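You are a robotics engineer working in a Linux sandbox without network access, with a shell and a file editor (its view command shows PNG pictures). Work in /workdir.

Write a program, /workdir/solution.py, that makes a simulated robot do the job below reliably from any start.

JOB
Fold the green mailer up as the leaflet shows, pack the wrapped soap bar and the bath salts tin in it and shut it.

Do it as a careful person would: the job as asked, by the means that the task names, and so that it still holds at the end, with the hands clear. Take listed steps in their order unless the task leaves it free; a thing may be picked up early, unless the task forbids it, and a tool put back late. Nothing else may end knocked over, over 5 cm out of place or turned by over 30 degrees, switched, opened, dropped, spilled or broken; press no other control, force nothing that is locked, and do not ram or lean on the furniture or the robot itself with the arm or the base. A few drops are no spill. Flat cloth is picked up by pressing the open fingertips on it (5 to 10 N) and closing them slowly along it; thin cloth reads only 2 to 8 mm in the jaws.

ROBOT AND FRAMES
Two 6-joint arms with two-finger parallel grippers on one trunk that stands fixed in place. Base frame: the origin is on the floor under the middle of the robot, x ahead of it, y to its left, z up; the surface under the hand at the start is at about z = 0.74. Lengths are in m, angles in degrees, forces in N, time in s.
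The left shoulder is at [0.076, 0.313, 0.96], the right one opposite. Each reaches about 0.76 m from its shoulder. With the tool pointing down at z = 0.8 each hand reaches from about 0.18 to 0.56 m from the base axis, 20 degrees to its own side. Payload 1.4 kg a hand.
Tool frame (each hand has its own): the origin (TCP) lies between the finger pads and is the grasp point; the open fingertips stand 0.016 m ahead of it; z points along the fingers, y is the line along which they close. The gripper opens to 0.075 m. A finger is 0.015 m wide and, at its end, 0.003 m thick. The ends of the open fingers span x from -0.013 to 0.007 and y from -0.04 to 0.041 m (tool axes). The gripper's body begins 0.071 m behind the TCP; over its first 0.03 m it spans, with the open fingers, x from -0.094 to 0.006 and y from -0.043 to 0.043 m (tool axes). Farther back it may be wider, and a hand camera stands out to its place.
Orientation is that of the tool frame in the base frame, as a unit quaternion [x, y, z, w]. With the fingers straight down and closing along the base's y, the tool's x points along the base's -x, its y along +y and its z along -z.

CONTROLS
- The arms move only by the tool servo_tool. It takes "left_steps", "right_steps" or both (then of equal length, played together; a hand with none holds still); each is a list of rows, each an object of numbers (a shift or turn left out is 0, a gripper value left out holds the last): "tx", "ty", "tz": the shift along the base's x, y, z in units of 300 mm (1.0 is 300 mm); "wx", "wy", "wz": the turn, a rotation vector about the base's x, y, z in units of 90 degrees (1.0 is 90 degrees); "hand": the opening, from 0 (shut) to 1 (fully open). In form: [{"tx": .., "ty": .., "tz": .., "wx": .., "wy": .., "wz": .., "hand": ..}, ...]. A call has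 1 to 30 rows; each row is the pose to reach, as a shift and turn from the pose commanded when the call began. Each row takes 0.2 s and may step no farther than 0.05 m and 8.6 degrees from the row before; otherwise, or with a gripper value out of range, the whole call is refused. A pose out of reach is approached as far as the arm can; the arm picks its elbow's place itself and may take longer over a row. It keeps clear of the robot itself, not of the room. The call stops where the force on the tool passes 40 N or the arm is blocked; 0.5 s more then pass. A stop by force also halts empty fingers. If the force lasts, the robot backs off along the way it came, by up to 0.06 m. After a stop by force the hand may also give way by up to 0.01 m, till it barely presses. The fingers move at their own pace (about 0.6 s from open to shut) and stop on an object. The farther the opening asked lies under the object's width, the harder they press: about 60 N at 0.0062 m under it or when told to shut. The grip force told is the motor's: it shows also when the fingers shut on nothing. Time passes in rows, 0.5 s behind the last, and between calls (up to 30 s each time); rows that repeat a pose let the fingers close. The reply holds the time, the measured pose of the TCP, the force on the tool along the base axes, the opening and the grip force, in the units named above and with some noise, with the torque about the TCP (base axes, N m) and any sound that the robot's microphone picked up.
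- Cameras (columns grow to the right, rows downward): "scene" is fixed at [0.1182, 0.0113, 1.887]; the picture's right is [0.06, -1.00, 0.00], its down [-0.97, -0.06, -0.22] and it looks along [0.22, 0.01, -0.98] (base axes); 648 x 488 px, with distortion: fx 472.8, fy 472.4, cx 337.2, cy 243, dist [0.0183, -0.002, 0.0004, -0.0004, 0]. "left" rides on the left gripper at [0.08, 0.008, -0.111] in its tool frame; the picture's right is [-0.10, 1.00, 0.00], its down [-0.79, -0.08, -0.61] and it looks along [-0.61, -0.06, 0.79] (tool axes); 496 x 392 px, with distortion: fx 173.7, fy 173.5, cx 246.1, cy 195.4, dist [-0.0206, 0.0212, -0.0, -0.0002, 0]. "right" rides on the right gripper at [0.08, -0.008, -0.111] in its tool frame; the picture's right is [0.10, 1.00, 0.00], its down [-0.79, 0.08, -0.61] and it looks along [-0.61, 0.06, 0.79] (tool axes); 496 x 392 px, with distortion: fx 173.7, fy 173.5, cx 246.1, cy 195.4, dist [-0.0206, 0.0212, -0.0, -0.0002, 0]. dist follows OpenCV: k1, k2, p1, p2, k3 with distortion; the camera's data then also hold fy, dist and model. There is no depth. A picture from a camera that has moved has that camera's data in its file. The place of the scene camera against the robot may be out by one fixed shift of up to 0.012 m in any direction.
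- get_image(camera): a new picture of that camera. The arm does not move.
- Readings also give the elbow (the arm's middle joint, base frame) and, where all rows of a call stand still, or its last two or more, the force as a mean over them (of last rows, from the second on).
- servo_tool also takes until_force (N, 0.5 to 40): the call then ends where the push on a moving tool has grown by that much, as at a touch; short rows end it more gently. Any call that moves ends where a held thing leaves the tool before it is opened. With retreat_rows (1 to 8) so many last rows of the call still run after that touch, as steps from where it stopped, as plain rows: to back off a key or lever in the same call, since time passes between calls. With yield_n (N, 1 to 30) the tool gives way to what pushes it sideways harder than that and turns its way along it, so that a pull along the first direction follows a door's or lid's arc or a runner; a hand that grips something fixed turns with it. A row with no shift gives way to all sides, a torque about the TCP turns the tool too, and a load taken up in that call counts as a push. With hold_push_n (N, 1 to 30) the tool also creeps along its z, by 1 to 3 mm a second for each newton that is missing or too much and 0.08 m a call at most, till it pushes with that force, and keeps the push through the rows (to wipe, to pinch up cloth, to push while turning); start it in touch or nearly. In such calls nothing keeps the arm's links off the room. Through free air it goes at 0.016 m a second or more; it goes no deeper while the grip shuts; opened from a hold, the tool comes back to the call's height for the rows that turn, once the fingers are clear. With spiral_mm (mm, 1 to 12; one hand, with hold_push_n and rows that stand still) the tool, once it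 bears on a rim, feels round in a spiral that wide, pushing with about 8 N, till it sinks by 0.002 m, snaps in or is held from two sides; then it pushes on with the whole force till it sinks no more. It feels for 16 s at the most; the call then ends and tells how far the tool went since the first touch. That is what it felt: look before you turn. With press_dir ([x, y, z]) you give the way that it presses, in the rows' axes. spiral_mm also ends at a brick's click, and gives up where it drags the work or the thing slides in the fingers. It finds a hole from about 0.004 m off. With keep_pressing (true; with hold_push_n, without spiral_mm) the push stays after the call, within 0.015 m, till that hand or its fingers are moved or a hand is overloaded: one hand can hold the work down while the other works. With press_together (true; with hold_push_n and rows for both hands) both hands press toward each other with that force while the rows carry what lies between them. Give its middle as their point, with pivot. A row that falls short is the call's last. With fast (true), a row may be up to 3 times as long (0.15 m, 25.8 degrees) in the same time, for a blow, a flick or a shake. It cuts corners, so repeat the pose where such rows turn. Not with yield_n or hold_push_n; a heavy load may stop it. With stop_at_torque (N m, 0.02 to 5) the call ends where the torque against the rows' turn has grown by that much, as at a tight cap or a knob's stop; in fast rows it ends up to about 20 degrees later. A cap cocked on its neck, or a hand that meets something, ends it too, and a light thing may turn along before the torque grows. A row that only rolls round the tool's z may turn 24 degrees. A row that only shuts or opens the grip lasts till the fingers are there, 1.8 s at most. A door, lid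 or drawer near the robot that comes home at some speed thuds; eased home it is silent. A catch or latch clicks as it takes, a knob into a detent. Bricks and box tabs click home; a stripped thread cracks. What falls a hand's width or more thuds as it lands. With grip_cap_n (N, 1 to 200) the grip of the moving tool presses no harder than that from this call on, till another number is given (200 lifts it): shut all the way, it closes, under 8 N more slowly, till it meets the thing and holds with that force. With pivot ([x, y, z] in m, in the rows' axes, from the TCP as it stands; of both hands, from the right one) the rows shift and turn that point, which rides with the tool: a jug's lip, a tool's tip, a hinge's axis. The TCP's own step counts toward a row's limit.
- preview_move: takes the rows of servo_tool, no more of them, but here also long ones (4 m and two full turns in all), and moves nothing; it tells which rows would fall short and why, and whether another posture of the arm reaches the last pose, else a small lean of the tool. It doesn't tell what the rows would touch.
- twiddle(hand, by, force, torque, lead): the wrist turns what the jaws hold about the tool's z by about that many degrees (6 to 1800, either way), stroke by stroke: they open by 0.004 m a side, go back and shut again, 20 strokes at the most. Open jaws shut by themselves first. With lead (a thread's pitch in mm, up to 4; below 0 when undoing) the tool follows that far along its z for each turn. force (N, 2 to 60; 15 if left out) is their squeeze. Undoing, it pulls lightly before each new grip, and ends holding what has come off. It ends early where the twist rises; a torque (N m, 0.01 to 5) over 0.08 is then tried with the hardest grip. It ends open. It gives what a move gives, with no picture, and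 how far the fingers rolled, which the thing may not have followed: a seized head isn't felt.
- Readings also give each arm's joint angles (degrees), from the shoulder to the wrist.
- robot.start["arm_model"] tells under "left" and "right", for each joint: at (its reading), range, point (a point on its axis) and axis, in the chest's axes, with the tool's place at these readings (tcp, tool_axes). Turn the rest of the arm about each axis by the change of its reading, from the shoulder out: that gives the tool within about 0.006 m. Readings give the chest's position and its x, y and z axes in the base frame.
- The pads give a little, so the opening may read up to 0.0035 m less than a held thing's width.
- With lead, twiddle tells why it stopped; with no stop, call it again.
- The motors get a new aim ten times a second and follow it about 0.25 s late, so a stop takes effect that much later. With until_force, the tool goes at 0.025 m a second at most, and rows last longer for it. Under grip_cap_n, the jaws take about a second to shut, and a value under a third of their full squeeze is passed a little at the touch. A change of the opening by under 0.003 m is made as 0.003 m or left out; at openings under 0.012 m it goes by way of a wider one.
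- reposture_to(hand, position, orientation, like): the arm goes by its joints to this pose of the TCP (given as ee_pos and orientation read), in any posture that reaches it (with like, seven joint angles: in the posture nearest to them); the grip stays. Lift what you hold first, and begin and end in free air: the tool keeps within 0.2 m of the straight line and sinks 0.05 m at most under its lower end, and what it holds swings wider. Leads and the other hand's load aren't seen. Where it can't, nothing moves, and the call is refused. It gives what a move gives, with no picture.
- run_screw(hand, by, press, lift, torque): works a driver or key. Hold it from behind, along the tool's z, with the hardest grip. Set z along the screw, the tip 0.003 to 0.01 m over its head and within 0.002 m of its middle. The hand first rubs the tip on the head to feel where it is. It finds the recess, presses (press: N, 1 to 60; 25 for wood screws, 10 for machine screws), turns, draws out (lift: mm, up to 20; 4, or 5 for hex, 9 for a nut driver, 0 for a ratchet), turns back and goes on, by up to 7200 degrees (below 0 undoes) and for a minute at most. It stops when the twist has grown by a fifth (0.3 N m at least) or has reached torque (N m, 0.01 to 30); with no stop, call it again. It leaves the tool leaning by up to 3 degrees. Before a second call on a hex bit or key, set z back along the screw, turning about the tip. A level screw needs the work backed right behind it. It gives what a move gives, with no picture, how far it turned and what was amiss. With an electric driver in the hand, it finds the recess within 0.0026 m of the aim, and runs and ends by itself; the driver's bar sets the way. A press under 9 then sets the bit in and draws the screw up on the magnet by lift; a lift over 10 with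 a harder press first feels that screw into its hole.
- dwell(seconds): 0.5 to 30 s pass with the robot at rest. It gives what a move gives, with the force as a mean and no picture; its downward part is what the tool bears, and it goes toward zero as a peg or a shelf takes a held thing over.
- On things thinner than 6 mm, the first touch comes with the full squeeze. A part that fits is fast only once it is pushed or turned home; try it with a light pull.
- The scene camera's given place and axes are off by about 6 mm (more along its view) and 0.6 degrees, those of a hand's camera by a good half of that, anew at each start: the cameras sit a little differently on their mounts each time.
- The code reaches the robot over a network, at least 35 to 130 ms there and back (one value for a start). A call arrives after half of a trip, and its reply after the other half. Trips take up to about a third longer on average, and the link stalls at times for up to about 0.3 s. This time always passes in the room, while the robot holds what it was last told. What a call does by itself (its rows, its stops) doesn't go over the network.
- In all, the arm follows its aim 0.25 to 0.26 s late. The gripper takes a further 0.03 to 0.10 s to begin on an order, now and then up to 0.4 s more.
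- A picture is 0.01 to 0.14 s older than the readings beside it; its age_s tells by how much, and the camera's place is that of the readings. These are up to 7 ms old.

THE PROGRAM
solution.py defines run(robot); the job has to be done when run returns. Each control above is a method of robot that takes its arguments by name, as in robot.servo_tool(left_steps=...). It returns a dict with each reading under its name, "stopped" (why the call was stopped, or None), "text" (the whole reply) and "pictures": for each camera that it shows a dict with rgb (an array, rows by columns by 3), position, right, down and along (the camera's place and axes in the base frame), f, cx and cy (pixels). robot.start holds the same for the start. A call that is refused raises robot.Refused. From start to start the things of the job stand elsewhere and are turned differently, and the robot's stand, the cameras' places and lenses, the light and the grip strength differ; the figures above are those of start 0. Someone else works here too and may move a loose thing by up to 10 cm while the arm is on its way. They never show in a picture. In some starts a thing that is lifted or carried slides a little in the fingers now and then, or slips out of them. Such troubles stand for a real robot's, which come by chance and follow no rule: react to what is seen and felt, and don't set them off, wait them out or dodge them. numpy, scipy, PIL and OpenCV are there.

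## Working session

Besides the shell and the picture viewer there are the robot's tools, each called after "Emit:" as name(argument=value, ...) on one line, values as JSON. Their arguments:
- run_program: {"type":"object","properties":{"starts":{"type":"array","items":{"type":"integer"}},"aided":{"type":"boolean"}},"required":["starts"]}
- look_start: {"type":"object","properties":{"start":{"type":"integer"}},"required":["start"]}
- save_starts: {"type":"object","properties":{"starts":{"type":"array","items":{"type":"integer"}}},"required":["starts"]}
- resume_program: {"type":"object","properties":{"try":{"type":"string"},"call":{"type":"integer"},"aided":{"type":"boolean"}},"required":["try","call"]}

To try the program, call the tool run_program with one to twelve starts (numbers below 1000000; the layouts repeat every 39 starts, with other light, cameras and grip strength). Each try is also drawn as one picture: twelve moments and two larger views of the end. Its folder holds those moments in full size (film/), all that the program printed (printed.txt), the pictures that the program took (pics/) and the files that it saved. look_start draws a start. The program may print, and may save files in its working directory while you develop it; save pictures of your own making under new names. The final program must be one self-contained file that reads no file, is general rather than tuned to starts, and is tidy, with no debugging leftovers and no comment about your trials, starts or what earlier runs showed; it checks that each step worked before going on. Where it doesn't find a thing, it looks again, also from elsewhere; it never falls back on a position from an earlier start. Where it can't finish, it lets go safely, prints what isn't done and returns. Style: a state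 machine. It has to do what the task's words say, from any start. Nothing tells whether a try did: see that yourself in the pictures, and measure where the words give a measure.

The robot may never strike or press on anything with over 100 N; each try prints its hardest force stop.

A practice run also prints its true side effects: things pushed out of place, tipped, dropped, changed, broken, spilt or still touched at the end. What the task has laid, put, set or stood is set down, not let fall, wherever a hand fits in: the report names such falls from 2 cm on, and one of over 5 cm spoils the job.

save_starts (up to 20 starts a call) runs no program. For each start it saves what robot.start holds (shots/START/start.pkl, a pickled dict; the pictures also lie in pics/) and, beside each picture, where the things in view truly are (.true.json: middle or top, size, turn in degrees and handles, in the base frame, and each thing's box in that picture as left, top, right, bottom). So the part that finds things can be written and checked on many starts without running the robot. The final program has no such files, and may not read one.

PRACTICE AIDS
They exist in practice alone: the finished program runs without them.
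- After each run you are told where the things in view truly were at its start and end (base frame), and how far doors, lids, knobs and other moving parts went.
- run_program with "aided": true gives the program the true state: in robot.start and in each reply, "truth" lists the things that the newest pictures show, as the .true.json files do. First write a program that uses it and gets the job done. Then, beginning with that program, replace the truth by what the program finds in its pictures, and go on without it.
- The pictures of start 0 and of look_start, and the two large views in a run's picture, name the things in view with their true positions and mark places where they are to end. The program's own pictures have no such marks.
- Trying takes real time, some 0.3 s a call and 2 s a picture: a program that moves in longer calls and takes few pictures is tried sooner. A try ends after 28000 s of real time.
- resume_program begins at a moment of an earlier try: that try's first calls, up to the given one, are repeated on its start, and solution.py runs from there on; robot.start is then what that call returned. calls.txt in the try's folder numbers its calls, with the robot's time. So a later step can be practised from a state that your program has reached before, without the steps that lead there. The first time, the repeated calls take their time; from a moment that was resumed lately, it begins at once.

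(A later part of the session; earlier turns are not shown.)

```bash
cd /workdir && cat src/i_walls.py
```

```text
    # ------------------------------------------------------------ the front and back walls

    def lift_front(self):
        self.pin(RIGHT, 'front')
        self.tip_up(LEFT, 'front', (50, -117.6), 61.6, 40)
        self.see(front=(24, 28))

    def lift_wing(self):
        self.pin(RIGHT, 'on lid')
        self.tip_up(LEFT, 'wingL', (135.5, 187), 53, 48)
        self.see(wingL=(36, 38))

    def on_wing(self, back, lid, wing, grip=0.0, force=0.0, out=0.0, **more):
        """The key at which the left hand has the lid's left wing between its fingers."""
        box, slant = self.box.folded(back=back, lid=lid, wingL=wing), -14
        R = aim(box.way(cos(slant), sin(slant), 0, 'wingL'), box.way(0, -1, 0, 'wingL'))
        return Key(box.at(-99, 180, 0, 'wingL') - R[:, 2] * out / 1000, R, grip, force * box.way(0, 0, 1, 'back'), **more)

    def fold_back_wall(self):
        """Takes the lid by its raised wing and folds the back wall over with it, the lid staying upright."""
        self.pin(RIGHT, 'lid')
        wing, key = max(self.box.angles['wingL'], 36), self.on_wing

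        def nearing(lid, grip, out=0.0, **more):
            early = key(0, 22, wing, grip, out=out, **more)
            early.pose.t += key(0, lid, wing).pose.t - key(0, 22, wing).pose.t
            return early

        self.go(LEFT, [nearing(20, 0.032, 75), nearing(6, 0.032, 45, speed=0.08), nearing(4, 0.032, speed=0.05)])
        self.peek(LEFT, 'astride')
        self.go(LEFT, [nearing(7, 0.016, wait=2), nearing(14, 0.007, speed=0.02), nearing(22, 0.0, speed=0.02, wait=5)], squeeze=40)
        self.peek(LEFT, 'gripped')
        self.go(LEFT, [key(a, lid, angle, 0.0, force) for a in steps(8, 162, 8)
                       for lid, angle, force in [between(BACK_WALL_PLAN, a)]], speed=0.08)
        self.rig.trim('left', self.box.folded(back=162).way(0, 0, 1, 'back')[None], most=0.02)
        self.peek(LEFT, 'back over')
        self.rig.wait(12)
        self.go(LEFT, [key(a, np.interp(a, (88, 162), (-24, -70)), 10, 0.0,
                           np.interp(a, (88, 162), (0, 2))) for a in steps(150, 88, 10)], speed=0.08)
        self.go(LEFT, [key(88, -24, 10, 0.04, wait=3), key(88, -24, 15, 0.04, out=55),
                       self.key(LEFT, 220, 60, 150, (50, 0, 20)), self.ready(LEFT)])
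        self.see(back=(86, 25), lid=(-30, 25), wingL=(24, 24), earBL=(-20, 30), earBR=(-20, 30))

    def fold_front_wall(self):
        """Pushes the raised front wall up by its edge, then over by its face."""
        self.pin(RIGHT, 'wall')
        box, rest = self.box, self.box.angles['front']

        def key(angle, gap, push=0.0, down=0.0, lift=0.0, speed=0.04):
            edge = box.folded(front=angle).at(-40, -117.6, 0, 'front')
            return Key(edge + box.way(0, -gap / 1000) + (lift - 0.008) * UP,
                       self.axes(LEFT, between(FRONT_PLAN, angle)[:3]), 0.0,
                       push * box.way(0, 1, 0.5 * (angle > rest)) - down * UP, speed=speed)

        self.go(LEFT, [key(rest, 10, lift=0.07, speed=None), key(rest, 10, lift=0.02, speed=0.08), key(rest, 10),
                       key(rest, 10, 0, 1), key(rest, 2, 3, 1), key(rest, 2, 3)])
        self.go(LEFT, [key(a, 2, np.interp(a, (40, 60), (3, 2.5))) for a in steps(rest, 60, 5)])
        self.peek(LEFT, '60')
        self.press_over(LEFT, 'front', FRONT_PLAN, 70, 150, 10, earFL=(-10, 30), earFR=(-10, 30))

    def touch_up(self, s, panel):
        """Pushes a wall that leans outward upright."""
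        self.pin(-s, 'side')
        rest, plan = self.box.angles[panel], FRONT_PLAN if panel == 'front' else BACK_PLAN
        behind = self.on_face(s, panel, plan, rest - 4, rest, gap=7)
        start = self.backed(behind, 0.05)
        self.go(s, [start, behind, *[self.on_face(s, panel, plan, a, rest - 12) for a in (rest, 97)]])
        self.rig.trim(HAND[s], self.box.way(0, 1)[None], most=0.006)
        self.peek(s, 'touch up')
        self.go(s, [behind, start, self.ready(s)])
        self.see(**{panel: (88, 12)})

    # ------------------------------------------------------------ the side walls

    def fold_ear(self, s, wall):
        self.pin(-s, 'side')
        plan = FRONT_EAR_PLAN if wall == 'front' else BACK_EAR_PLAN
        self.fold(s, ear_name(s, wall), plan, 156, 5, **{wall: (self.box.angles[wall] - 3, 15)})

    def lift_flap(self, s):
        self.pin(-s, 'flap')
        top, inner = 'top' + LETTER[s], 'inner' + LETTER[s]
        self.tip_up(s, inner, (217, -33), 62, 48)
        self.see(**{top: (10, 12), inner: (14, 26)})

    def on_flap(self, s, outer, top, inner, reach, side, force, opening=0.0, off=3.5, **more):
        """The key at which one finger bears on the inner wall, reach mm from its crease, with these creases' angles."""
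        letter = LETTER[s]
        box = self.box.folded(**{'outer' + letter: outer, 'top' + letter: top, 'inner' + letter: inner})
        R = self.axes(s, (side, 12, 0))
        out = R[:, 1] * np.sign(R[:, 1] @ box.way(s, 0))
        way = unit(box.way(0, 0, 1, 'top' + letter) + box.way(0, 0, 1, 'inner' + letter))
        return Key(box.at(s * (157.6 + reach), -8, -off, 'inner' + letter) + out * opening / 2000, R, opening / 1000,
                   force * way, **more)

    def roll_side(self, s):
        """Slides under the raised flap, stands the outer wall up and rolls the inner wall in over the ears."""
        def flap(*a, **more):
            return self.on_flap(s, *a, **more)

        self.pin(-s, 'side')
        clicks = self.rig.clicks
        self.go(s, [self.key(s, 245, -20, 60, (30, 10, 0)), self.key(s, 236, -8, 14, (54, 10, 0)),
                    *[self.key(s, x, -8, z, (54, 10, 0), speed=0.05) for x, z in ((230, 4), (200, 3), (170, 4))]])
        self.go(s, [flap(15, 10, 42, 11, 52, 1.5), flap(35, 10, 40, 11, 45, 1.5), flap(55, 10, 35, 11, 38, 1.5),
                    flap(75, 10, 32, 10, 32, 1.5), flap(91, 12, 28, 10, 28, 1.5)], speed=0.06)
        self.peek(s, 'outer up')
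        self.go(s, [flap(91, 35, 28, 10, 24, 3.5, 38, wait=2), flap(91, 65, 28, 10, 18, 4, 38, off=2.5),
                    flap(91, 92, 28, 10, 10, 4, 38, off=1.5), flap(90, 90, 45, 22, 5, 3, 38, off=1)], speed=0.04)
        self.peek(s, '135')
        self.go(s, [flap(90, 90, 60, 32, 2, 2.5, 30, off=1), flap(90, 90, 75, 40, 0, 2, 22, off=1)], speed=0.04)
        self.peek(s, 'rolled')
        self.go(s, [self.key(s, 88.4, y, z, (0, front, 0), 0.018)
                    for y, z, front in ((-8, 22, 15), (10, 30, 35), (30, 30, 52))], speed=0.06)
        self.peek(s, 'leaned')
        lean = (0, 52, 0)
        for force in (12, 16):
            self.go(s, self.key(s, 88.4, 30, 28, lean, wait=7), squeeze=3)
            self.peek(s, 'pinched')
            self.go(s, self.key(s, 88.4, 30, 21, lean, push=-force * UP, wait=3), speed=0.02)
            self.peek(s, 'pressed')
            self.go(s, self.key(s, 88.4, 30, 28, lean, 0.016, wait=2), speed=0.04)
            if self.rig.clicks >= clicks + 2:
                break
        self.go(s, [self.key(s, 88.4, 30, 30, lean, 0.03, wait=1), self.key(s, 88.4, 0, 90, (0, 40, 0), 0.03),
                    self.ready(s)], squeeze=40)
        wall, ears = [name + LETTER[s] for name in ('outer', 'top', 'inner')], [ear_name(s, 'front'), ear_name(s, 'back')]
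        if self.rig.clicks > clicks:
            self.lock(*wall, *ears, *(() if self.loose & {ear_name(-s, 'front')} else ('front', 'back')))
            self.see()
        else:
            self.see(**dict.fromkeys(wall, (88, 45)))

    def lock(self, *creases):
        """Notes that these creases are held square from now on."""
        self.box = self.box.folded(**dict.fromkeys(creases, 90.0))
        self.loose -= set(creases)
```

```bash
cd /workdir && cat src/d_rig.py src/m_machine.py; cat exp/ops.py exp/dev.py exp/all.py
```

```text
# ---------------------------------------------------------------- moving

class Key:
    """A pose of the fingertips on a path, with the opening (m) and the push (N) to have there."""

    def __init__(self, t, R, grip=None, push=(0, 0, 0), wait=0, speed=None):
        self.pose = Pose(t, R)
        self.grip, self.push, self.wait, self.speed = grip, np.array(push, float), wait, speed


class Rig:
    """Both arms, moved by the true place of their fingertips, and the cameras."""

    def __init__(self, robot):
        self.robot = robot
        self.reply = robot.start
        self.arms = {name: Arm(name, robot.start) for name in SIDES}
        self.keys = {name: self.here(name) for name in SIDES}
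        self.scene_pose = View(robot.start['pictures']['scene'], 'scene').told
        self.gains = {}
        self.clicks = 0
        self.astray = set()

    def tip(self, name):
        return self.arms[name].tip_pose()

    def here(self, name):
        pose = self.tip(name)
        return Key(pose.t, pose.R)

    def width(self, name):
        return self.reply[name + '_width']

    def look(self, name):
        reply = self.robot.get_image(camera=name)
        self.clicks += reply['text'].lower().count('click')
        view = View(reply['pictures'][name], name, self.gains.get(name, 1.0))
        if name == 'scene':
            view.pose = self.scene_pose
        else:
            arm = self.arms[name]
            view.q, view.lag = arm.solve(view.told @ arm.told_mount.inverse(), arm.q)[0], arm.lag.copy()
            view.pose = arm.camera_pose(view.q, view.lag)
        return view

    def rows(self, paths, speed):
        """The paths cut into rows of 0.2 s: for each hand a list of (pose, grip, push)."""
        rows = {name: [] for name in paths}
        last = {name: self.keys[name] for name in paths}
        for i in range(max(len(path) for path in paths.values())):
            keys = {name: path[min(i, len(path) - 1)] for name, path in paths.items()}
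            steps = {name: keys[name].pose.minus(last[name].pose) for name in paths}
            pace = 0.2 * min(key.speed or speed for key in keys.values())
            count = max(max(np.linalg.norm(s[:3]) / pace, np.linalg.norm(s[3:]) / min(0.12, 8 * pace))
                        for s in steps.values())
            count, wait = max(1, int(np.ceil(count))), max(key.wait for key in keys.values())
            for name, key in keys.items():
                for k in [*range(1, count + 1), *[count] * wait]:
                    share = k / count
                    rows[name].append((last[name].pose.nudged(steps[name] * share), key.grip,
                                       last[name].push + (key.push - last[name].push) * share))
            last = keys
        return rows

    def orders(self, name, rows):
        """TCP orders for these rows, with the joints' friction and the push allowed for."""
        arm = self.arms[name]
        q, lag, orders = arm.q, arm.lag.copy(), []
        for pose, grip, push in rows:
            new, room = arm.angles_for(pose, q)
            if room < 1.5:
                raise Trouble(f'the {name} hand cannot reach {np.round(pose.t, 3)}')
            moving = np.abs(new - q) > 3e-4
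            lag = np.where(moving, np.sign(new - q), lag)
            q = np.where(moving, new, q)
            orders.append((arm.chain(arm.order_for(new, lag) + arm.give(new, push))[0], grip))
        arm.lag = lag
        return orders

    def move(self, speed=0.15, settle=1, squeeze=None, **paths):
        """Takes the hands through their keys together; squeeze (N) caps their grip from now on."""
        paths = {name: path if isinstance(path, list) else [path] for name, path in paths.items()}
        rows = self.rows(paths, speed)
        orders = {name: self.orders(name, r + r[-1:] * settle) for name, r in rows.items()}
        for name, path in paths.items():
            self.keys[name] = path[-1]
        self.send(orders, {'grip_cap_n': squeeze} if squeeze else {})

    def trim(self, name, ways=np.eye(3), tolerance=0.0015, most=0.012):
        """Orders the hand beyond its last key, along these directions, till the fingertips have got there."""
        key, extra = self.keys[name], np.zeros(3)
        for _ in range(3):
            miss = (ways @ (key.pose.t - self.tip(name).t)) @ ways
            if np.linalg.norm(miss) < tolerance:
                break
            extra += 0.8 * miss
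            extra *= min(1, most / np.linalg.norm(extra))
            self.move(**{name: Key(key.pose.t + extra, key.pose.R, push=key.push)})

    def wait(self, seconds):
        self.take(self.robot.dwell(seconds=seconds))

    def send(self, orders, options):
        """Plays the orders in calls of 30 rows at most, and in rows that are short enough."""
        while next(iter(orders.values())):
            last = {name: self.arms[name].ordered for name in orders}
            split = {name: [] for name in orders}
            for row in zip(*orders.values()):
                steps = [pose.minus(last[name]) for name, (pose, _) in zip(orders, row)]
                count = int(max(max(np.linalg.norm(s[:3]) / 0.048, np.linalg.norm(s[3:]) / 0.145) for s in steps)) + 1
                for name, step, (pose, grip) in zip(orders, steps, row):
                    split[name] += [(last[name].nudged(step * k / count), grip) for k in range(1, count + 1)]
                    last[name] = pose
            played = self.play({name: rows[:30] for name, rows in split.items()}, options)
            orders = {name: rows[played:] for name, rows in split.items()}

    def play(self, orders, options):
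        """Makes one call, and gives the number of rows that it got through."""
        call = dict(options)
        for name, rows in orders.items():
            arm, steps = self.arms[name], []
            for pose, grip in rows:
                step = pose.minus(arm.ordered) / np.repeat([0.3, np.pi / 2], 3)
                steps.append(dict(zip(('tx', 'ty', 'tz', 'wx', 'wy', 'wz'), map(float, step))))
                if grip is not None:
                    steps[-1]['hand'] = float(np.clip(grip / OPENING, 0, 1))
            call[name + '_steps'] = steps
            arm.ordered = pose
        self.take(self.robot.servo_tool(**call))
        short = re.search(r'out of reach[^:]*: rows? (\d+)', self.reply['text'])
        emptied = re.search(r'stopped in row (\d+)[^:]*: the held thing left', self.reply['text'])
        if not (self.reply['stopped'] or short):
            return len(steps)
        for name, rows in orders.items():
            arm = self.arms[name]
            arm.ordered = rows[int(short[1]) - 1][0] if short else arm.reading(self.reply)
        if emptied and not short:                 # a mere touch of both fingers counts as a hold; grips are checked apart
            return max(1, int(emptied[1]) - 1)
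        for name in orders:
            self.keys[name] = self.here(name)
            self.astray.add(name)
        raise Trouble(f"a move was stopped: {self.reply['stopped'] or 'out of reach'}")

    def realign(self, name):
        """In free air: makes the hand's standing order certain again after a move that was cut short."""
        if name in self.astray:
            goal = self.arms[name].ordered
            self.take(self.robot.reposture_to(hand=name, position=goal.t.tolist(), like=self.reply[name + '_joint angles'],
                                              orientation=Rotation.from_matrix(goal.R).as_quat().tolist()))
            self.astray.remove(name)

    def take(self, reply):
        self.reply = reply
        self.clicks += reply['text'].lower().count('click')
        for arm in self.arms.values():
            arm.q = arm.solve(arm.reading(reply), np.radians(reply[arm.name + '_joint angles'])[JOINTS])[0]


# ---------------------------------------------------------------- the order of work

class Step:
    """One step: what it is for, how it is done, and how it shows that it is done."""

    def __init__(self, purpose, act, done, tries=3, usual=True):
        self.purpose, self.act, self.done, self.tries, self.usual = purpose, act, done, tries, usual


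def bent(least, *panels):
    return lambda job: sum(job.box.angles[panel] for panel in panels) >= least


def ear_step(s, wall):
    return Step(f'fold the {HAND[s]} ears in', lambda job: job.fold_ear(s, wall), bent(68, ear_name(s, wall)))


def side_steps(s):
    outer, top, inner = (name + LETTER[s] for name in ('outer', 'top', 'inner'))
    return [Step('stand the front wall upright', lambda job: job.touch_up(s, 'front'), bent(82, 'front'), usual=False),
            Step('stand the back wall upright', lambda job: job.touch_up(s, 'back'), bent(82, 'back'), usual=False),
            Step(f'lift the {HAND[s]} flap', lambda job: job.lift_flap(s), bent(9, top, inner), 8),
            Step(f'roll the {HAND[s]} wall in', lambda job: job.roll_side(s), bent(255, outer, top, inner))]


def wing_step(s):
    return Step(f'fold the {HAND[s]} wing', lambda job: job.fold_wing(s), bent(84, 'wing' + LETTER[s]))


def packing_step(name):
    return Step(f'pack the {name}', lambda job: job.pack(job.things[name]), lambda job: job.holds(job.things[name]), 6)


STAGES = [       # the steps of one stage are done with the mailer in one place
    [Step('lift the front wall', lambda job: job.lift_front(), bent(8, 'front'), 8)],
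    [Step('lift the lid\'s wing', lambda job: job.lift_wing(), bent(25, 'wingL'), 8),
     Step('fold the back wall up', lambda job: job.fold_back_wall(), bent(70, 'back'))],
    [Step('fold the front wall up', lambda job: job.fold_front_wall(), bent(70, 'front')),
     *[ear_step(s, wall) for s in (LEFT, RIGHT) for wall in ('back', 'front')], *side_steps(RIGHT), *side_steps(LEFT)],
    [Step('fold the tuck flap', lambda job: job.fold_tuck(), bent(42, 'tuck')), wing_step(LEFT), wing_step(RIGHT)],
    [packing_step('soap'), packing_step('tin'),
     Step('crease the lid', lambda job: job.crease_lid(), bent(28, 'lid')),
     Step('shut the lid', lambda job: job.tuck_in(), bent(86, 'lid'))]]


class Machine:
    """The state machine.  Each state is a method that gives the next state."""

    def __init__(self, job):
        self.job = job
        self.stages = [list(stage) for stage in STAGES]
        self.placed = False
        self.tries = self.troubles = 0

    def run(self):
        state = self.survey
        while state:
            try:
                state = state()
            except Trouble as trouble:
                note('TROUBLE', trouble)
                self.troubles += 1
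                self.reason = str(trouble)
                state = self.recover if self.troubles < 15 else self.give_up

    def survey(self):
        self.job.survey()
        return self.clear

    def clear(self):
        """Gets the soap and the tin out of the way of the folding."""
        job = self.job
        for thing in job.things.values():
            for _ in range(4):
                if not job.aside(thing):
                    job.put_aside(thing)
            if not job.aside(thing):
                raise Trouble(f'the {thing.name} stays in the way')
            job.park(HAND[thing.side])
        job.see(job.box.pose)
        self.cleared = True
        return self.choose

    def choose(self):
        """Strikes the steps that are done off the list."""
        while self.stages and self.stages[0][0].done(self.job):
            self.stages[0].pop(0)
            self.tries = 0
            if not self.stages[0]:
                self.stages.pop(0)
                self.placed = False
        if not self.stages:
            return self.finish
        if self.tries >= self.stages[0][0].tries:
            self.reason = 'it did not work in several tries'
            return self.give_up
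        return self.place

    def place(self):
        """Slides the mailer to where there is room for the stage, or for its first steps, unless it stands well enough."""
        job, (step, *rest) = self.job, self.stages[0]
        if self.placed and job.rehearse([step])(job.box.pose) > 2:
            return self.work
        rest = [later for later in rest if later.usual]
        for count in dict.fromkeys((len(rest), len(rest) // 2, 0)):
            goal, room = job.place_for([step, *rest[:count]])
            if goal:
                slack = job.rehearse([step, *rest[:count]])
                note('PLACE', goal.t, round(heading(goal.R[:, 0])), count, len(rest), 'room', round(room), 'here', round(slack(job.box.pose)), 'gap', round(gap(job.box.pose, goal), 3))
                if gap(job.box.pose, goal) > 0.04 or slack(job.box.pose) < min(room, AMPLE) - 3:
                    job.bring(goal, slack)
                self.placed = True
                return self.work
        raise Trouble(f'there is no room on the table to {step.purpose}')

    def work(self):
        self.job.attempt = self.tries
        self.tries += 1
        note('STEP', self.stages[0][0].purpose, self.tries)
        save(self.job, machine=self)
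        self.stages[0][0].act(self.job)
        return self.choose

    def recover(self):
        self.job.withdraw()
        if self.job.table is None:
            return self.survey
        self.job.see(self.job.box.pose)
        for thing in self.job.things.values():
            if not self.job.holds(thing):
                self.job.search(thing)
        return self.choose if getattr(self, 'cleared', False) else self.clear

    def finish(self):
        self.job.unpin()
        self.job.park()
        print('Done: the mailer is folded, packed and shut.')

    def give_up(self):
        print(f'Not done: {", ".join(dict.fromkeys(step.purpose for stage in self.stages for step in stage))} '
              f'({self.reason}).')
        note('GIVE UP', self.reason)
        self.job.withdraw()


PEEK=True
def _peek(job,s,tag):
    if PEEK: tell(job,'  . '+tag,(HAND[s],))
    rep(job,HAND[s],'' if PEEK else tag)
Job.peek=_peek
def _surveyed(job,views):
    T=job.rig.robot.truth
    note('table near',job.table.near,'far',np.round(job.table.far[40:-40:12],2))
    if 'green mailer' in T:
        job.shift=job.box.pose@true_pose(job).inverse(); note('shift',job.shift.minus(Pose()))
        for th,n in zip(job.things.values(),('wrapped soap bar','bath salts tin')):
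            if n in T: note('  ',th.name,th.pose.t,'err',np.round((th.pose.t-job.shift(np.array(T[n]['centre'])))[:2]*1000,1))
    save(job,'surveyed')
Job.surveyed=_surveyed
_see0,_track0=Job.see,track
def _see(job,pose=None,**angles):
    global JOB
    JOB=job; job.__dict__.setdefault('loose',set()); job.rig.robot.all={}
    return _see0(job,pose,**angles)
Job.see=_see
def track(sights,before,pose,angles,touched):
    job=JOB; rig=job.rig; dump=[dict(vdump(s.view,job),doubt=(s.doubt[0],np.degrees(s.doubt[3]))) for s in sights]
    t0=time.process_time(); m,share=_track0(sights,before,pose,angles,touched); dt=time.process_time()-t0
    T=rig.robot.all; true=None; txt=''
    if 'green mailer' in T:
        tp=job.shift@true_pose(job); true=(tp.t,tp.R,{k:T[k]['now'] for k in NAMES[1:] if k in T},T['green mailer']['tilt'])
        txt=f"err {np.round(m.pose.minus(tp)[[0,1,5]]*(1000,1000,57.3),1)} tilt {true[3]}"
    A=true[2] if true else {}
    ang=' '.join(f"{k}{'*'*(k in angles)}={m.angles[k]:.0f}"+(f"({m.angles[k]-A[k]:+.0f})" if k in A else '') for k in NAMES[1:] if k in touched or abs(A.get(k,m.angles[k])-m.angles[k])>3)
    note(f'[{rig.robot.n}] SEE {share:.2f} {dt:.1f}s at',np.round(m.pose.t[:2],3),round(m.yaw,1),'off',np.round(m.pose.minus(pose)[[0,1,5]]*(1000,1000,57.3),1),txt,ang)
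    pickle.dump(dict(views=dump,before=(before.pose.t,before.pose.R,before.angles),true=true,got=(m.pose.t,m.pose.R,m.angles,share),
        pose=(pose.t,pose.R),angles=angles,touched=set(touched),pinned=job.pinned,
        things={n:(t.pose.t,t.pose.R) for n,t in job.things.items()},tips={h:(rig.tip(h).t,rig.tip(h).R,rig.width(h),rig.keys[h].push) for h in SIDES}),open(f'see_{rig.robot.n:04d}.pkl','wb'))
    return m,share
def fine(job,*names): note('     ',' '.join(f"{k}={job.rig.robot.truth[k]['now']}" for k in names))
import pickle, builtins, base64, time, zlib
np.set_printoptions(precision=4, suppress=True, linewidth=220)
def note(*a):
    if isinstance(__import__('sys')._getframe(1).f_locals.get('self'),Rehearsal): return
    with open('log.txt','a') as f: builtins.print(*a,file=f)
TNAME={'front wall':'front','back wall':'back','lid':'lid','tuck flap':'tuck'}
for _s,_n in (('right','R'),('left','L')):
    for _a,_b in (('outer wall','outer'),('wall top','top'),('inner wall','inner'),('front ear','earF'),('back ear','earB'),('lid wing','wing')): TNAME[f'{_s} {_a}']=_b+_n
class Spy:
    """dev: counts calls, keeps the truth"""
    def __init__(s,robot,start=None,n=0): s.r=robot; s.start=start or robot.start; s.n=n; s.truth={}; s.fresh={}; s.Refused=robot.Refused
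    def __getattr__(s,k):
        if k.startswith('__') or k=='r': raise AttributeError(k)
        def f(**kw):
            out=getattr(s.r,k)(**kw); s.n+=1
            if k=='servo_tool':
                s.fresh={}
                for l in out['text'].split('\n'):
                    if not l.startswith(('clock','left_','right_','chest','left joints','right joints','stops so far')): note('   TEXT',s.n,l)
            for t in out.get('truth',[]) if k=='get_image' else []:
                n=t['name'].replace('green mailer ',''); n=TNAME.get(n,n); s.truth[n]=t; s.fresh[n]=t; s.__dict__.setdefault('all',{})[n]=t
            return out
        return f
    def __getstate__(s): return {k:v for k,v in s.__dict__.items() if k not in('r','Refused')}
    def __setstate__(s,d): s.__dict__.update(d)
def tstr(T):
    m=T.get('green mailer'); s=f"M {m['centre']} yaw {m['yaw']} tilt {m['tilt']} " if m else ''
    return s+' '.join(f"{k}={T[k]['now']:.0f}" for k in NAMES if k in T and abs(T[k]['now'])>=0.5)
def tell(job,tag='',cams=('scene',)):
    vs=[job.rig.look(c) for c in cams]; note(f'[{job.rig.robot.n}]',tag,tstr(job.rig.robot.fresh)); return vs
def rep(job,name,tag=''):
    if isinstance(job,Rehearsal): return
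    rig=job.rig; e=rig.tip(name).minus(rig.keys[name].pose)
    loc=job.box.pose.inverse()(rig.tip(name).t)*1000 if job.box is not None else ''
    note(f'   [{rig.robot.n}]',tag,name,'tip',np.round(rig.tip(name).t,4),'box',np.round(loc,1),'err',np.round(e[:3]*1000,1),np.round(np.degrees(e[3:]),1),'F',rig.reply[name+'_ft_force'],'w',rig.width(name))
def true_box(job):
    T=job.rig.robot.truth; m=T['green mailer']
    return Mailer.lying(*m['centre'][:2],m['yaw'],{k:T[k]['now'] for k in NAMES[1:] if k in T})
def _enc(o):
    if type(o).__name__ in ('Pose','Arm','Rig','Key','Mailer','Job','Spy','Table','Thing'):
        return {'__cls__':type(o).__name__,'d':{k:_enc(v) for k,v in (o.__getstate__() if isinstance(o,Spy) else o.__dict__).items() if k not in('start','views')}}
    if isinstance(o,dict): return {k:_enc(v) for k,v in o.items() if k not in('pictures',)}
    if isinstance(o,(list,tuple)): return type(o)(_enc(v) for v in o)
    return o
def _dec(o):
    if isinstance(o,dict) and '__cls__' in o:
        c=globals()[o['__cls__']]; x=c.__new__(c); x.__dict__.update({k:_dec(v) for k,v in o['d'].items()}); return x
    if isinstance(o,dict): return {k:_dec(v) for k,v in o.items()}
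    if isinstance(o,(list,tuple)): return type(o)(_dec(v) for v in o)
    return o
def save(job,tag='',machine=None):
    if machine: job.progress=(len(machine.stages),len(machine.stages[0]),machine.tries-1)
    n=job.rig.robot.n; pickle.dump(_enc(job),open(f'state_{n}.pkl','wb')); note(f'SAVED call {n} t={job.rig.reply["clock"]}',tag)
def begin(robot):
    if STATE is None: return Job(Spy(robot))
    job=_dec(pickle.loads(zlib.decompress(base64.b64decode(STATE)))); job.__dict__.setdefault('loose',set()); job.rig.__dict__.setdefault('astray',set()); job.rig.robot.r=robot; job.rig.robot.Refused=robot.Refused; return job
_look=Rig.look
def vdump(v,job):
    d=dict(name=v.name,png=cv2.imencode('.png',v.rgb[...,::-1])[1].tobytes(),t=v.pose.t,R=v.pose.R,f=v.f,c=v.c,k=v.k,gains=job.rig.gains.get(v.name,1.0))
    return d
def machine_of(job):
    m=Machine(job)
    if hasattr(job,'progress'):
        a,b,m.tries=job.progress; m.stages=m.stages[len(m.stages)-a:]; m.stages[0]=m.stages[0][len(m.stages[0])-b:]; m.placed=m.cleared=True; m.survey=m.choose
    return m
def run(robot):
    job=begin(robot)
    try: main(job)
    except Exception:
        import traceback; note(traceback.format_exc())
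    save(job,'end')
def true_pose(job):
    T=job.rig.robot.truth; m=T['green mailer']; F=job.rig.robot.fresh
    yaw=m['yaw']
    ax=[(F[k]['pivot'],mm(*p,0)) for k,p in (('outerL',(-90.8,0)),('outerR',(90.8,0))) if k in F]
    if len(ax)==2: yaw=(yaw+yaw+wrap(heading(np.subtract(ax[1][0],ax[0][0]))-yaw))/2
    return Mailer.lying(*m['centre'][:2],yaw).pose
def sync(job,tag='',cams=('scene',)):
    """dev: the box from the truth"""
    vs=tell(job,tag,cams); T=job.rig.robot.truth
    if not hasattr(job,'shift'): job.shift=job.box.pose@true_pose(job).inverse()
    job.box=Mailer(job.shift@true_pose(job),{k:T[k]['now'] for k in NAMES[1:] if k in T}); return vs
def main(job):
    machine_of(job).run()
```

```bash
cd /workdir && cat ls1 mku steps; ./ls1 runs/109_start0 "lift front" 60
```

```text
#!/bin/bash
# ls1 dir [from-regex] [n]: compact log
sed -n "/${2:-.}/,\$p" $1/log.txt | grep -v "^SAVED\|^search\|^blank\|^calibrated" | sed -E 's/ +/ /g; s/M \[([^,]*), ([^,]*),[^]]*\]/M \1 \2/; s/ tilt 0 / /; s/ tip \[[^]]*\]//; s/\. 0/.0/g; s/ [0-9.]+s at / /; s/\[ /[/g; s/ \]/]/g; s/; the commanded.*//' | sed -E "s/ (${DROP:-zzz})\*?=[-0-9()+]+//g" | cut -c1-${W:-210} | head -${3:-60}
#!/bin/bash
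# mku "stop purpose" tries [state]: the machine up to a step
(echo "STOP='$1'; TRIES=$2"; cat /workdir/exp/upto.py) > /workdir/tmp/upto.py; /workdir/mk.py /workdir/tmp/upto.py $3
#!/usr/bin/env python3
"""steps run: one line per start with the steps tried"""
import sys,glob,re
for d in sorted(glob.glob(f'/workdir/runs/{sys.argv[1]}_start*')):
    o=[]
    for l in open(d+'/log.txt'):
        if l.startswith('STEP'):
            w=l[5:].split(); n=int(w[-1]); name=' '.join(x for x in w[:-1] if x not in('the','up','in','wall','upright','fold'))
            if n>1 and o and o[-1].startswith(name): o[-1]=f'{name} x{n}'
            else: o.append(name+(f' x{n}' if n>1 else ''))
        elif l.startswith('PLACE'): o.append('@'+','.join(re.findall(r'-?\d+\.?\d*',l)[i] for i in (0,1,3)))
        elif l.startswith(('TROUBLE','GIVE','Traceback')): o.append('!'+l.strip()[8:70])
        elif 'end' in l and l.startswith('SAVED'): o.append(l.split()[3])
    print(d.split('_')[-1],'|',' | '.join(o))
```

```bash
cd /workdir && ./ls1 runs/109_start0 "lift the front" 44; echo; ./ls1 runs/109_start8 "lift the front" 50
```

```text
STEP lift the front wall 1
[83] SEE 0.94 [0.375 0.004] -88.2 off [-0.4 0.2 -0.] err [1.5 1.2 0.] 
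 [86] closed left box [-50.1 -85.5 2.4] err [-0.8 0. -2.] [-0.3 0.3 0.2] F [-3.6, 0.0, -1.7] w 0.0553
[88] . tipped M 0.368 0.007 yaw -89.0 
 [88] left box [-43. -49.2 48.1] err [21.3 -6.4 4.] [-0.9 -5.1 -0.] F [-0.3, 0.2, -2.2] w 0.03
[96] SEE 0.94 [0.378 0.005] -89.5 off [3.5 1.2 -1.3] err [2. 1.4 -0.1] front*=-1(-1)
STEP lift the front wall 2
 [99] closed left box [-49.4 -85.3 3.4] err [-0.5 -0.7 -1.6] [-0.2 -0.4 -0.1] F [-5.0, 0.9, -2.4] w 0.0665
[101] . tipped M 0.368 0.007 yaw -89.0 
 [101] left box [-41. -53.2 46.6] err [17.3 -8.9 2.] [-1.6 -3.9 -0.2] F [-1.9, 0.2, -2.5] w 0.0323
[109] SEE 0.93 [0.379 0.005] -89.5 off [0.3 0.2 0.] err [2.3 1.7 -0.1] front*=-1(-1)
STEP lift the front wall 3
 [112] closed left box [-52. -85. 2.4] err [-0.4 2. -1.5] [0.2 0.0.2] F [-0.6, 1.0, -3.0] w 0.0385
[114] . tipped M 0.374 0.008 yaw -92.0 
 [114] left box [-42. -48.1 46.] err [22.2 -7.7 2.5] [-1.5 -4.9 -0.1] F [-1.0, -1.1, -3.2] w 0.0295
[122] SEE 0.95 [0.384 0.006] -92.2 off [5.8 0.7 -2.8] err [2.1 1.4 0.1] front*=-1(-1)
STEP lift the front wall 4
 [125] closed left box [-43.1 -70.4 6.8] err [14.1 -7.4 2.4] [-1.4 -2.6 -0.3] F [1.7, -3.3, -1.6] w 0.035
[127] . tipped M 0.374 0.008 yaw -92.0 
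 [127] left box [-42.3 -54.8 45.3] err [15.2 -8.3 1.2] [-1.6 -3.2 -0.2] F [-1.1, 0.3, -2.0] w 0.029
[135] SEE 0.94 [0.385 0.006] -92.2 off [0.3 0.3 0.] err [2.4 1.7 0.2] front*=-1(-1)
STEP lift the front wall 5
 [138] closed left box [-50.8 -86.3 2.1] err [-1.5 0.9 -2.3] [0.1 0.5 0.1] F [-3.0, 0.4, -2.2] w 0.0545
[140] . tipped M 0.377 0.009 yaw -93.0 
 [140] left box [-43.5 -46.8 47.6] err [23.3 -7.4 3.5] [-1.4 -5.1 -0.2] F [-0.1, -1.1, -2.9] w 0.0293
[148] SEE 0.94 [0.388 0.006] -93.5 off [3.0.4 -1.3] err [2.4 1.1 -0.1] front*=-1(-1)
STEP lift the front wall 6
 [151] closed left box [-51.9 -84.6 3.2] err [0.4 1.9 -1.9] [-0.2 0.2 0.1] F [-3.0, 0.0, -3.2] w 0.0665
[153] . tipped M 0.378 0.009 yaw -93.0 front=1
 [153] left box [-42.9 -50.6 48.3] err [19.3 -8.3 3.7] [-1.6 -4.7 0.1] F [-0.6, -0.2, -2.7] w 0.0285
[161] SEE 0.94 [0.388 0.007] -93.8 off [0.7 0.2 -0.3] err [2. 1.2 -0.4] front*=-0(-1)
STEP lift the front wall 7
 [164] closed left box [-52.4 -88.6 2.1] err [-3.7 2.6 -1.8] [0.3 0.9 0.] F [-4.4, 1.4, -2.1] w 0.0473
[166] . tipped M 0.383 0.009 yaw -95.0 
 [166] left box [-39.5 -48.7 46.9] err [20.9 -11.9 3.4] [-2.5 -4.7 -0.1] F [-0.7, -1.1, -3.2] w 0.0305
[174] SEE 0.94 [0.393 0.007] -95.9 off [5.2 0.2 -2.2] err [2.2 1.5 -0.6] front*=-1(-1)
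STEP lift the front wall 8
 [177] closed left box [-48.8 -85. 1.9] err [-0.3 -1.1 -2.5] [-0.6 0.2 -0.1] F [-2.9, 1.2, -2.3] w 0.066
[179] . tipped M 0.383 0.009 yaw -95.0 front=1
 [179] left box [-43.8 -52.2 47.5] err [17.4 -8.1 3.5] [-1.7 -4.1 -0.1] F [0.3, -0.5, -2.3] w 0.0288
[187] SEE 0.94 [0.393 0.007] -95.9 off [-0.1 0.4 0.] err [2.1 1.9 -0.5] front*=-0(-1)
GIVE UP it did not work in several tries

STEP lift the front wall 1
[76] SEE 0.90 [0.393 -0.005] -88.8 off [0.4 -0.4 0.1] err [2.0.6 0.1] 
 [79] closed left box [-53.2 -87.1 2.6] err [-2.4 3.1 -1.9] [0.3 0.6 -0.] F [-1.0, -2.1, -2.5] w 0.0476
[81] . tipped M 0.398 0.002 yaw -90.0 
 [81] left box [-40.4 -49.1 47.5] err [21.5 -9.1 3.4] [-1.7 -4.5 0.1] F [0.2, -0.7, -3.1] w 0.0284
[89] SEE 0.88 [0.398 -0.005] -90.5 off [4.9 0.2 -1.8] err [2.9 0.9 0.4] front*=-3(-3)
STEP lift the front wall 2
 [92] closed left box [-51.8 -84.7 3.7] err [0.1 1.8 -1.4] [-0.0.7 -0.1] F [0.5, -3.3, -1.2] w 0.0661
[94] . tipped M 0.398 0.002 yaw -90.0 
 [94] left box [-41.9 -50.3 47.9] err [20. -8.3 3.3] [-1.9 -4.1 -0.1] F [-1.3, -0.4, -2.6] w 0.0316
[102] SEE 0.88 [0.398 -0.005] -90.6 off [0.1 -0.1 -0.] err [3.0.8 0.4] front*=-3(-3)
STEP lift the front wall 3
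 [105] closed left box [-53. -86.6 2.9] err [-1.9 3.1 -1.] [0.5 0.8 0.1] F [-3.6, 0.4, -1.8] w 0.0557
[107] . tipped M 0.401 0.002 yaw -91.0 front=1
 [107] left box [-42.4 -45. 46.9] err [25.2 -7.8 3.4] [-1.7 -5.3 -0.2] F [0.1, 0.0, -3.3] w 0.0287
[115] SEE 0.88 [0.401 -0.005] -91.7 off [2.7 -0. -1.1] err [2.7 0.8 0.3] front*=-3(-3)
STEP lift the front wall 4
 [118] closed left box [-52.2 -84.9 3.4] err [-0.1 2.2 -1.] [0.3 0.2 0.1] F [0.7, -3.3, 0.3] w 0.0661
[120] . tipped M 0.401 0.002 yaw -91.0 front=37
 [120] left box [-52.4 -72.9 40.] err [-2.5 2.5 -4.1] [0.7 0.4 -0.1] F [-3.9, 0.6, -2.6] w 0.0661
[128] SEE 0.88 [0.4 -0.005] -91.8 off [-0.8 -0.3 -0.1] err [1.9 0.5 0.2] front*=10(-3)
PLACE [0.332 0.025 0.741] -86 1 1 room 10 here -90 gap 0.076
 [130] down left box [-190. -26.1 -0.2] err [-1.1 0. -2.2] [-0.0.2 0.] F [2.1, -0.9, 9.9] w 0.0
 [130] down right box [190.3 -26.6 0.1] err [-1.6 -0.2 -1.9] [0.0.3 -0.1] F [-0.5, -0.6, 9.3] w 0.0
 [131] dragged left box [-213.5 -110.4 0.3] err [3.3 -0.9 -0.5] [-0.3 -0.4 -0.1] F [4.7, -1.0, 4.2] w 0.0
 [131] dragged right box [165.8 -70.5 1.5] err [5.4 -2.0.3] [-0.3 -0.6 0.1] F [5.1, -0.1, 5.2] w 0.0
 [132] trimmed left box [-214.1 -110.8 0.3] err [2.9 -0.3 -0.5] [-0.1 -0.3 0.] F [3.9, -0.2, 4.8] w 0.0
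 [132] trimmed right box [165.5 -74.5 1.6] err [5.7 -3.1 0.5] [-0.4 -1. -0.1] F [6.0, -1.5, 6.0] w 0.0
[136] SEE 0.94 [0.35 0.017] -89.7 off [17.6 -7.8 -3.7] err [0.4 -0.1 0.1] front=12(-1)
 [137] down left box [-190. -27.3 0.5] err [-2.3 -0. -1.5] [0.0.2 -0.1] F [-0.8, 0.2, 9.3] w 0.0
 [137] down right box [189.6 -26.5 1.] err [-1.5 0.4 -1.] [-0.2 0.3 0.2] F [1.2, 1.4, 10.9] w 0.0
 [138] dragged left box [-195.2 -53.6 1.] err [3.4 -0.6 -0.5] [-0.6 -0.8 -0.2] F [4.6, -0.5, 4.4] w 0.0
 [138] dragged right box [184.7 -29.6 1.6] err [2.1 -1.7 -0.5] [-0. -0.4 0.] F [4.3, -1.1, 4.7] w 0.0
 [138] trimmed left box [-195.2 -53.6 1.] err [3.4 -0.6 -0.5] [-0.6 -0.8 -0.2] F [4.6, -0.5, 4.4] w 0.0
 [138] trimmed right box [184.7 -29.6 1.6] err [2.1 -1.7 -0.5] [-0. -0.4 0.] F [4.3, -1.1, 4.7] w 0.0
[142] SEE 0.94 [0.343 0.02] -88.4 off [11.3 -4.7 -2.4] err [1. -0.1 -0.2] front=12(-0)
 [143] down left box [-189.9 -26.9 0.8] err [-1.9 -0.2 -1.2] [-0.2 0.1 -0.] F [-0.6, -0.4, 9.0] w 0.0
 [143] down right box [190.3 -26.4 1.1] err [-1.4 -0.3 -0.9] [-0.1 0.1 0.2] F [-1.2, 0.7, 10.8] w 0.0
 [144] dragged left box [-192.4 -41.4 0.8] err [4.7 -1. -0.9] [-0.6 -1. -0.2] F [5.7, -0.3, 4.1] w 0.0
 [147] dragged right box [186. -29.3 1.4] err [0.3 0.1 -0.8] [0.3 -0.1 -0.1] F [5.0, -0.3, 3.8] w 0.0
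 [147] trimmed left box [-198.6 -60.7 0.2] err [-29.3 9.4 -1.5] [2.1 5.9 0.1] F [-4.7, 0.2, 9.9] w 0.0
 [147] trimmed right box [186. -29.3 1.4] err [0.3 0.1 -0.8] [0.3 -0.1 -0.1] F [5.0, -0.3, 3.8] w 0.0
[151] SEE 0.94 [0.334 0.023] -86.5 off [2. -1.5 -0.5] err [0.7 0.9 -0.4] front=12(-0)
[155] SEE 0.95 [0.334 0.024] -86.4 off [0.2 0.4 0.1] err [0.9 1.2 -0.3] front=12(-0)
STEP lift the lid's wing 1
[159] SEE 0.70 [0.336 0.023] -86.3 off [1.3 -0.4 0.1] err [1.2 -0.1 -0.2] front=13
 [162] closed left box [-106.6 185.6 2.2] err [-1.7 3.8 -2.2] [1.3 0.2 -0.3] F [0.2, 2.5, -1.4] w 0.0487
[164] . tipped M 0.337 0.03 yaw -85.0 wingL=1
 [164] left box [-61.3 188.9 49.4] err [3.4 -23.7 5.6] [-4.4 -1.1 -0.6] F [-9.8, 3.9, 0.3] w 0.0293
[172] SEE 0.79 [0.336 0.024] -86.4 off [0.7 0.2 -0.1] err [1.9 0. -0.4] front=12 wingL*=1(+0)
```

```bash
cd /workdir && DROP="wingL\|lid" W=250 ./ls1 runs/109_start12 "stand the front" 64 | sed -E 's/ (wingL|lid|earFL|earBL)\*?=[-0-9()+]+//g'; grep -n "roll_side" -A32 old/src_085/i_walls.py | head -60
```

```text
STEP stand the front wall upright 1
[368] . touch up M 0.376 0.005 yaw -86.0 front=92 back=71 earFR=90 earBR=86
 [368] right box [44.3 -59.7 49.3] err [-10.5 1.3 -2.6] [-0. 1.4 1.] F [-9.2, -3.8, 4.8] w 0.0
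[375] SEE 0.93 [0.369 0.005] -86.7 off [-1. -0.3 0.8] err [0.7 1.8 -0.1] front*=91(-1) back=73(+2) earFR=90(-0) earBR=87(+1)
STEP stand the back wall upright 1
[377] . touch up M 0.374 0.005 yaw -87.0 front=92 back=92 earFR=90 earBR=86
 [377] right box [80.2 58.5 23.4] err [-0.8 -2.3 -7.3] [-0.5 0.1 -0.2] F [7.9, -1.7, -4.8] w 0.0
[384] SEE 0.93 [0.367 0.004] -88.1 off [-2.1 -0.7 -1.4] err [0.6 1.1 -0.5] front=91(-1) back*=93(+2) earFR=90(-0) earBR=86(-0)
STEP lift the right flap 1
[389] SEE 0.93 [0.367 0.004] -88.0 off [-0.1 0.3 0.] err [0.5 1.3 -0.4] front=90(-2) back=94(+2) earFR=91(+1) earBR=86
 [392] closed right box [184.2 -34.6 4.] err [-1.6 -0. -0.5] [-0.5 0.2 0.1] F [1.0, -3.3, -2.3] w 0.0663
[395] . tipped M 0.374 0.005 yaw -87.0 front=92 back=92 outerR=1 earFR=90 earBR=86
 [395] right box [147.7 -28.3 51.1] err [4.2 16.1 0.6] [3.3 -0.5 -0.2] F [-0.8, -0.4, -3.7] w 0.0293
[403] SEE 0.94 [0.367 0.004] -88.1 off [0. -0.1 -0.1] err [0.5 1.2 -0.5] front=91(-1) back=94(+2) topR*=-1(-1) innerR*=3(+3) earFR=90(-0) earBR=86(-1)
STEP lift the right flap 2
 [406] closed right box [185.3 -34.1 3.9] err [-1.1 -1.1 -1.2] [-1.0.1 0.1] F [2.6, -2.0, -1.4] w 0.0634
[409] . tipped M 0.374 0.005 yaw -87.0 front=92 back=92 outerR=9 topR=14 innerR=50 earFR=90 earBR=86
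 [409] right box [154.8 -30.9 53.1] err [1.8 9. 2.] [1.7 0.1 0.1] F [1.2, -1.3, -2.0] w 0.0306
[417] SEE 0.93 [0.367 0.004] -88.2 off [0.4 0.1 -0.] err [0.9 1.3 -0.6] front=91(-1) back=93(+2) topR*=2(-1) innerR*=24(+2) earFR=90(-0) earBR=86(-0)
STEP roll the right wall in 1
[422] SEE 0.92 [0.367 0.005] -88.1 off [-0.3 0.6 0.] err [1.6 1.9 -0.3] front=90(-2) back=93(+2) topR=2(-1) innerR=24(+2) earFR=91(+1) earBR=86
[425] . outer up M 0.374 0.006 yaw -86.0 front=92 back=89 outerR=90 topR=10 innerR=35 earFR=90 earBR=90
 [425] right box [83.9 -8.3 74.3] err [-0.4 0.8 -2.2] [0.7 0.4 0.3] F [-3.5, -3.7, 0.6] w 0.0
[427] . 135 M 0.374 0.006 yaw -86.0 front=91 back=89 outerR=88 topR=44 innerR=99 earFR=90 earBR=89
 [427] right box [89.7 -9.6 43.5] err [-1.9 -1.1 -2.1] [-0.2 0.4 -0.2] F [-3.8, -1.9, 2.1] w 0.0381
[429] . rolled M 0.374 0.006 yaw -86.0 front=91 back=89 outerR=90 topR=42 innerR=128 earFR=90 earBR=90
 [429] right box [89.6 -10.7 21.2] err [-2.6 -4. -2.4] [-0.5 0.9 -0.] F [-3.9, -2.1, 2.1] w 0.0223
[431] . leaned M 0.374 0.006 yaw -86.0 front=91 back=89 outerR=90 topR=36 innerR=128 earFR=90 earBR=90
 [431] right box [83.7 28. 29.] err [-2.2 4.7 -1.] [1.0.6 0.4] F [-0.2, 0.6, 2.0] w 0.0184
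[433] . pinched M 0.374 0.006 yaw -86.0 front=91 back=89 outerR=90 topR=53 innerR=127 earFR=90 earBR=90
 [433] right box [87.2 29.1 29.3] err [-0.9 1.2 1.3] [0. -0.0.2] F [-0.4, 1.4, 3.4] w 0.0053
[435] . pressed M 0.374 0.006 yaw -86.0 front=91 back=89 outerR=90 topR=60 innerR=120 earFR=90 earBR=90
 [435] right box [85.9 26. 20.6] err [-4.1 2.4 -0.4] [0.3 0.6 0.6] F [-3.6, -1.3, 19.6] w 0.0061
[438] . pinched M 0.375 0.006 yaw -86.0 front=91 back=89 outerR=90 topR=54 innerR=125 earFR=90 earBR=90
 [438] right box [87.5 29.5 26.] err [-0.5 0.9 -2.] [0.1 0.3 0.4] F [0.3, -0.8, 0.1] w 0.006
[440] . pressed M 0.375 0.006 yaw -86.0 front=91 back=89 outerR=90 topR=61 innerR=119 earFR=90 earBR=90
 [440] right box [86.3 21.9 17.] err [-8.2 1.9 -4.] [0. 2. 1.1] F [-2.2, 1.1, 23.4] w 0.0061
[448] SEE 0.92 [0.368 0.006] -87.2 off [1.6 1.1 0.9] err [1.2 2.1 -0.6] front=89(-2) back=92(+3) outerR*=53(+2) topR*=6(-26) innerR*=101(+26) earFR=91(+1) earBR=87(+0)
STEP roll the right wall in 2
[451] . outer up M 0.375 0.006 yaw -86.0 front=91 back=89 outerR=52 topR=32 innerR=75 earFR=90 earBR=87
 [451] right box [80.1 -10.5 75.4] err [-2.7 4.5 -1.1] [1.4 0.3 0.9] F [-1.4, -1.3, -0.3] w 0.0
[453] . 135 M 0.375 0.006 yaw -86.0 front=91 back=90 outerR=23 topR=42 innerR=102 earFR=92 earBR=92
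 [453] right box [100.2 -13.6 39.8] err [-5.3 -11.9 -5.7] [-2.5 1.3 0.1] F [-3.8, -4.1, 1.5] w 0.0379
[455] . rolled M 0.375 0.006 yaw -86.0 front=92 back=90 outerR=20 topR=49 innerR=123 earFR=90 earBR=90
 [455] right box [96.4 -13.1 19.9] err [-4.5 -10.9 -3.7] [-2.2 1.3 -0.2] F [-3.5, -3.8, 2.5] w 0.0222
[457] . leaned M 0.375 0.006 yaw -86.0 front=91 back=89 outerR=28 topR=50 innerR=125 earFR=93 earBR=93
 [457] right box [87.8 30.1 30.3] err [0.0.6 0.3] [0.1 0.1 -0.1] F [0.4, -1.0, 3.0] w 0.0181
[459] . pinched M 0.375 0.006 yaw -86.0 front=91 back=90 outerR=24 topR=50 innerR=125 earFR=90 earBR=90
 [459] right box [88.5 31.7 29.6] err [1.7 0. 1.6] [0.2 -0.3 -0.3] F [-1.6, -0.3, 4.0] w 0.0013
[461] . pressed M 0.375 0.006 yaw -86.0 front=91 back=91 outerR=25 topR=50 innerR=125 earFR=90 earBR=90
 [461] right box [88.1 27.9 24.5] err [-2.1 0.2 3.5] [0.5 -0.6 -0.2] F [-5.8, -2.7, 19.9] w 0.0013
[464] . pinched M 0.375 0.006 yaw -86.0 front=90 back=90 outerR=25 topR=50 innerR=126 earFR=90 earBR=90
 [464] right box [88.5 29.3 26.2] err [-0.7 -0.2 -1.8] [-0.1 0.1 -0.3] F [1.0, 1.4, 0.6] w 0.0019
[466] . pressed M 0.375 0.006 yaw -86.0 front=91 back=92 outerR=31 topR=50 innerR=128 earFR=90 earBR=90
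 [466] right box [86.7 20.1 11.4] err [-10. 1.2 -9.6] [0.3 2.7 1.2] F [-1.7, -0.1, 20.5] w 0.0019
[474] SEE 0.92 [0.368 0.006] -87.0 off [0.2 -0.2 0.2] err [1.4 1.9 -0.4] front=88(-2) back=91(+2) outerR*=29(-1) topR*=54(+4) innerR*=122(-4) earFR=90(-2) earBR=92(+1)
STEP roll the right wall in 3
[477] . outer up M 0.375 0.006 yaw -86.0 front=90 back=89 outerR=30 topR=50 innerR=126 earFR=93 earBR=92
 [477] right box [79.5 -10.4 74.8] err [-2.7 5.1 -1.7] [1.2 0.5 0.8] F [-2.0, -1.4, 0.2] w 0.0
[479] . 135 M 0.375 0.006 yaw -86.0 front=90 back=89 outerR=30 topR=50 innerR=126 earFR=93 earBR=93
 [479] right box [98.8 -15.9 39.2] err [-7.7 -10.6 -6.3] [-2.3 1.5 -0.1] F [-2.9, -3.3, 1.4] w 0.0379
[481] . rolled M 0.375 0.006 yaw -86.0 front=90 back=89 outerR=25 topR=50 innerR=126 earFR=90 earBR=90
 [481] right box [94.9 -14.3 20.2] err [-5.8 -9.6 -3.4] [-1.6 1.3 -0.1] F [-2.9, -4.1, 2.0] w 0.0237
[483] . leaned M 0.375 0.006 yaw -86.0 front=90 back=89 outerR=30 topR=50 innerR=126 earFR=92 earBR=92
68:    def roll_side(self, s):
69-        """Slides under the raised flap, stands the outer wall up and rolls the inner wall in over the ears."""
70-        def flap(*a, **more):
71-            return self.on_flap(s, *a, **more)
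72-
73-        self.go(s, [self.key(s, 245, -20, 60, (30, 10, 0)), self.key(s, 236, -8, 14, (54, 10, 0)),
74-                    *[self.key(s, x, -8, z, (54, 10, 0), speed=0.05) for x, z in ((230, 4), (200, 3), (170, 4))]])
75-        self.go(s, [flap(15, 10, 42, 11, 52, 1.5), flap(35, 10, 40, 11, 45, 1.5), flap(55, 10, 35, 11, 38, 1.5),
76-                    flap(75, 10, 32, 10, 32, 1.5), flap(91, 12, 28, 10, 28, 1.5)], speed=0.06)
77-        self.peek(s, 'outer up')
78-        self.go(s, flap(91, 35, 28, 10, 24, 3.5, 28, wait=2), speed=0.04)
79-        self.peek(s, '35')
80-        self.go(s, flap(91, 65, 28, 10, 18, 4, 28, off=2.5), speed=0.04)
81-        self.peek(s, '65')
82-        self.go(s, flap(91, 92, 28, 10, 10, 4, 28, off=1.5), speed=0.04)
83-        self.peek(s, '92')
84-        self.go(s, flap(90, 90, 45, 22, 5, 3, 28, off=1), speed=0.04)
85-        self.peek(s, '135')
86-        self.go(s, [flap(90, 90, 60, 32, 2, 2.5, 28, off=1), flap(90, 90, 75, 40, 0, 2, 22, off=1)], speed=0.04)
87-        self.peek(s, 'rolled')
88-        self.go(s, [self.key(s, 88.4, y, z, (0, front, 0), 0.018) for y, z, front in ((-8, 22, 15), (10, 30, 35), (30, 30, 52))],
89-                speed=0.06)
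90-        self.peek(s, 'leaned')
91-        lean, clicks = (0, 52, 0), self.rig.clicks
92-        for force in (12, 16):
93-            self.go(s, self.key(s, 88.4, 30, 28, lean, wait=7), squeeze=3)
94-            self.peek(s, 'pinched')
95-            self.go(s, self.key(s, 88.4, 30, 21, lean, push=-force * UP, wait=3), speed=0.02)
96-            self.peek(s, 'pressed')
97-            self.go(s, self.key(s, 88.4, 30, 28, lean, 0.016, wait=2), speed=0.04)
98-            if self.rig.clicks > clicks:
99-                break
100-        self.go(s, [self.key(s, 88.4, 30, 30, lean, 0.03, wait=1), self.key(s, 88.4, 0, 90, (0, 40, 0), 0.03), self.ready(s)])
```

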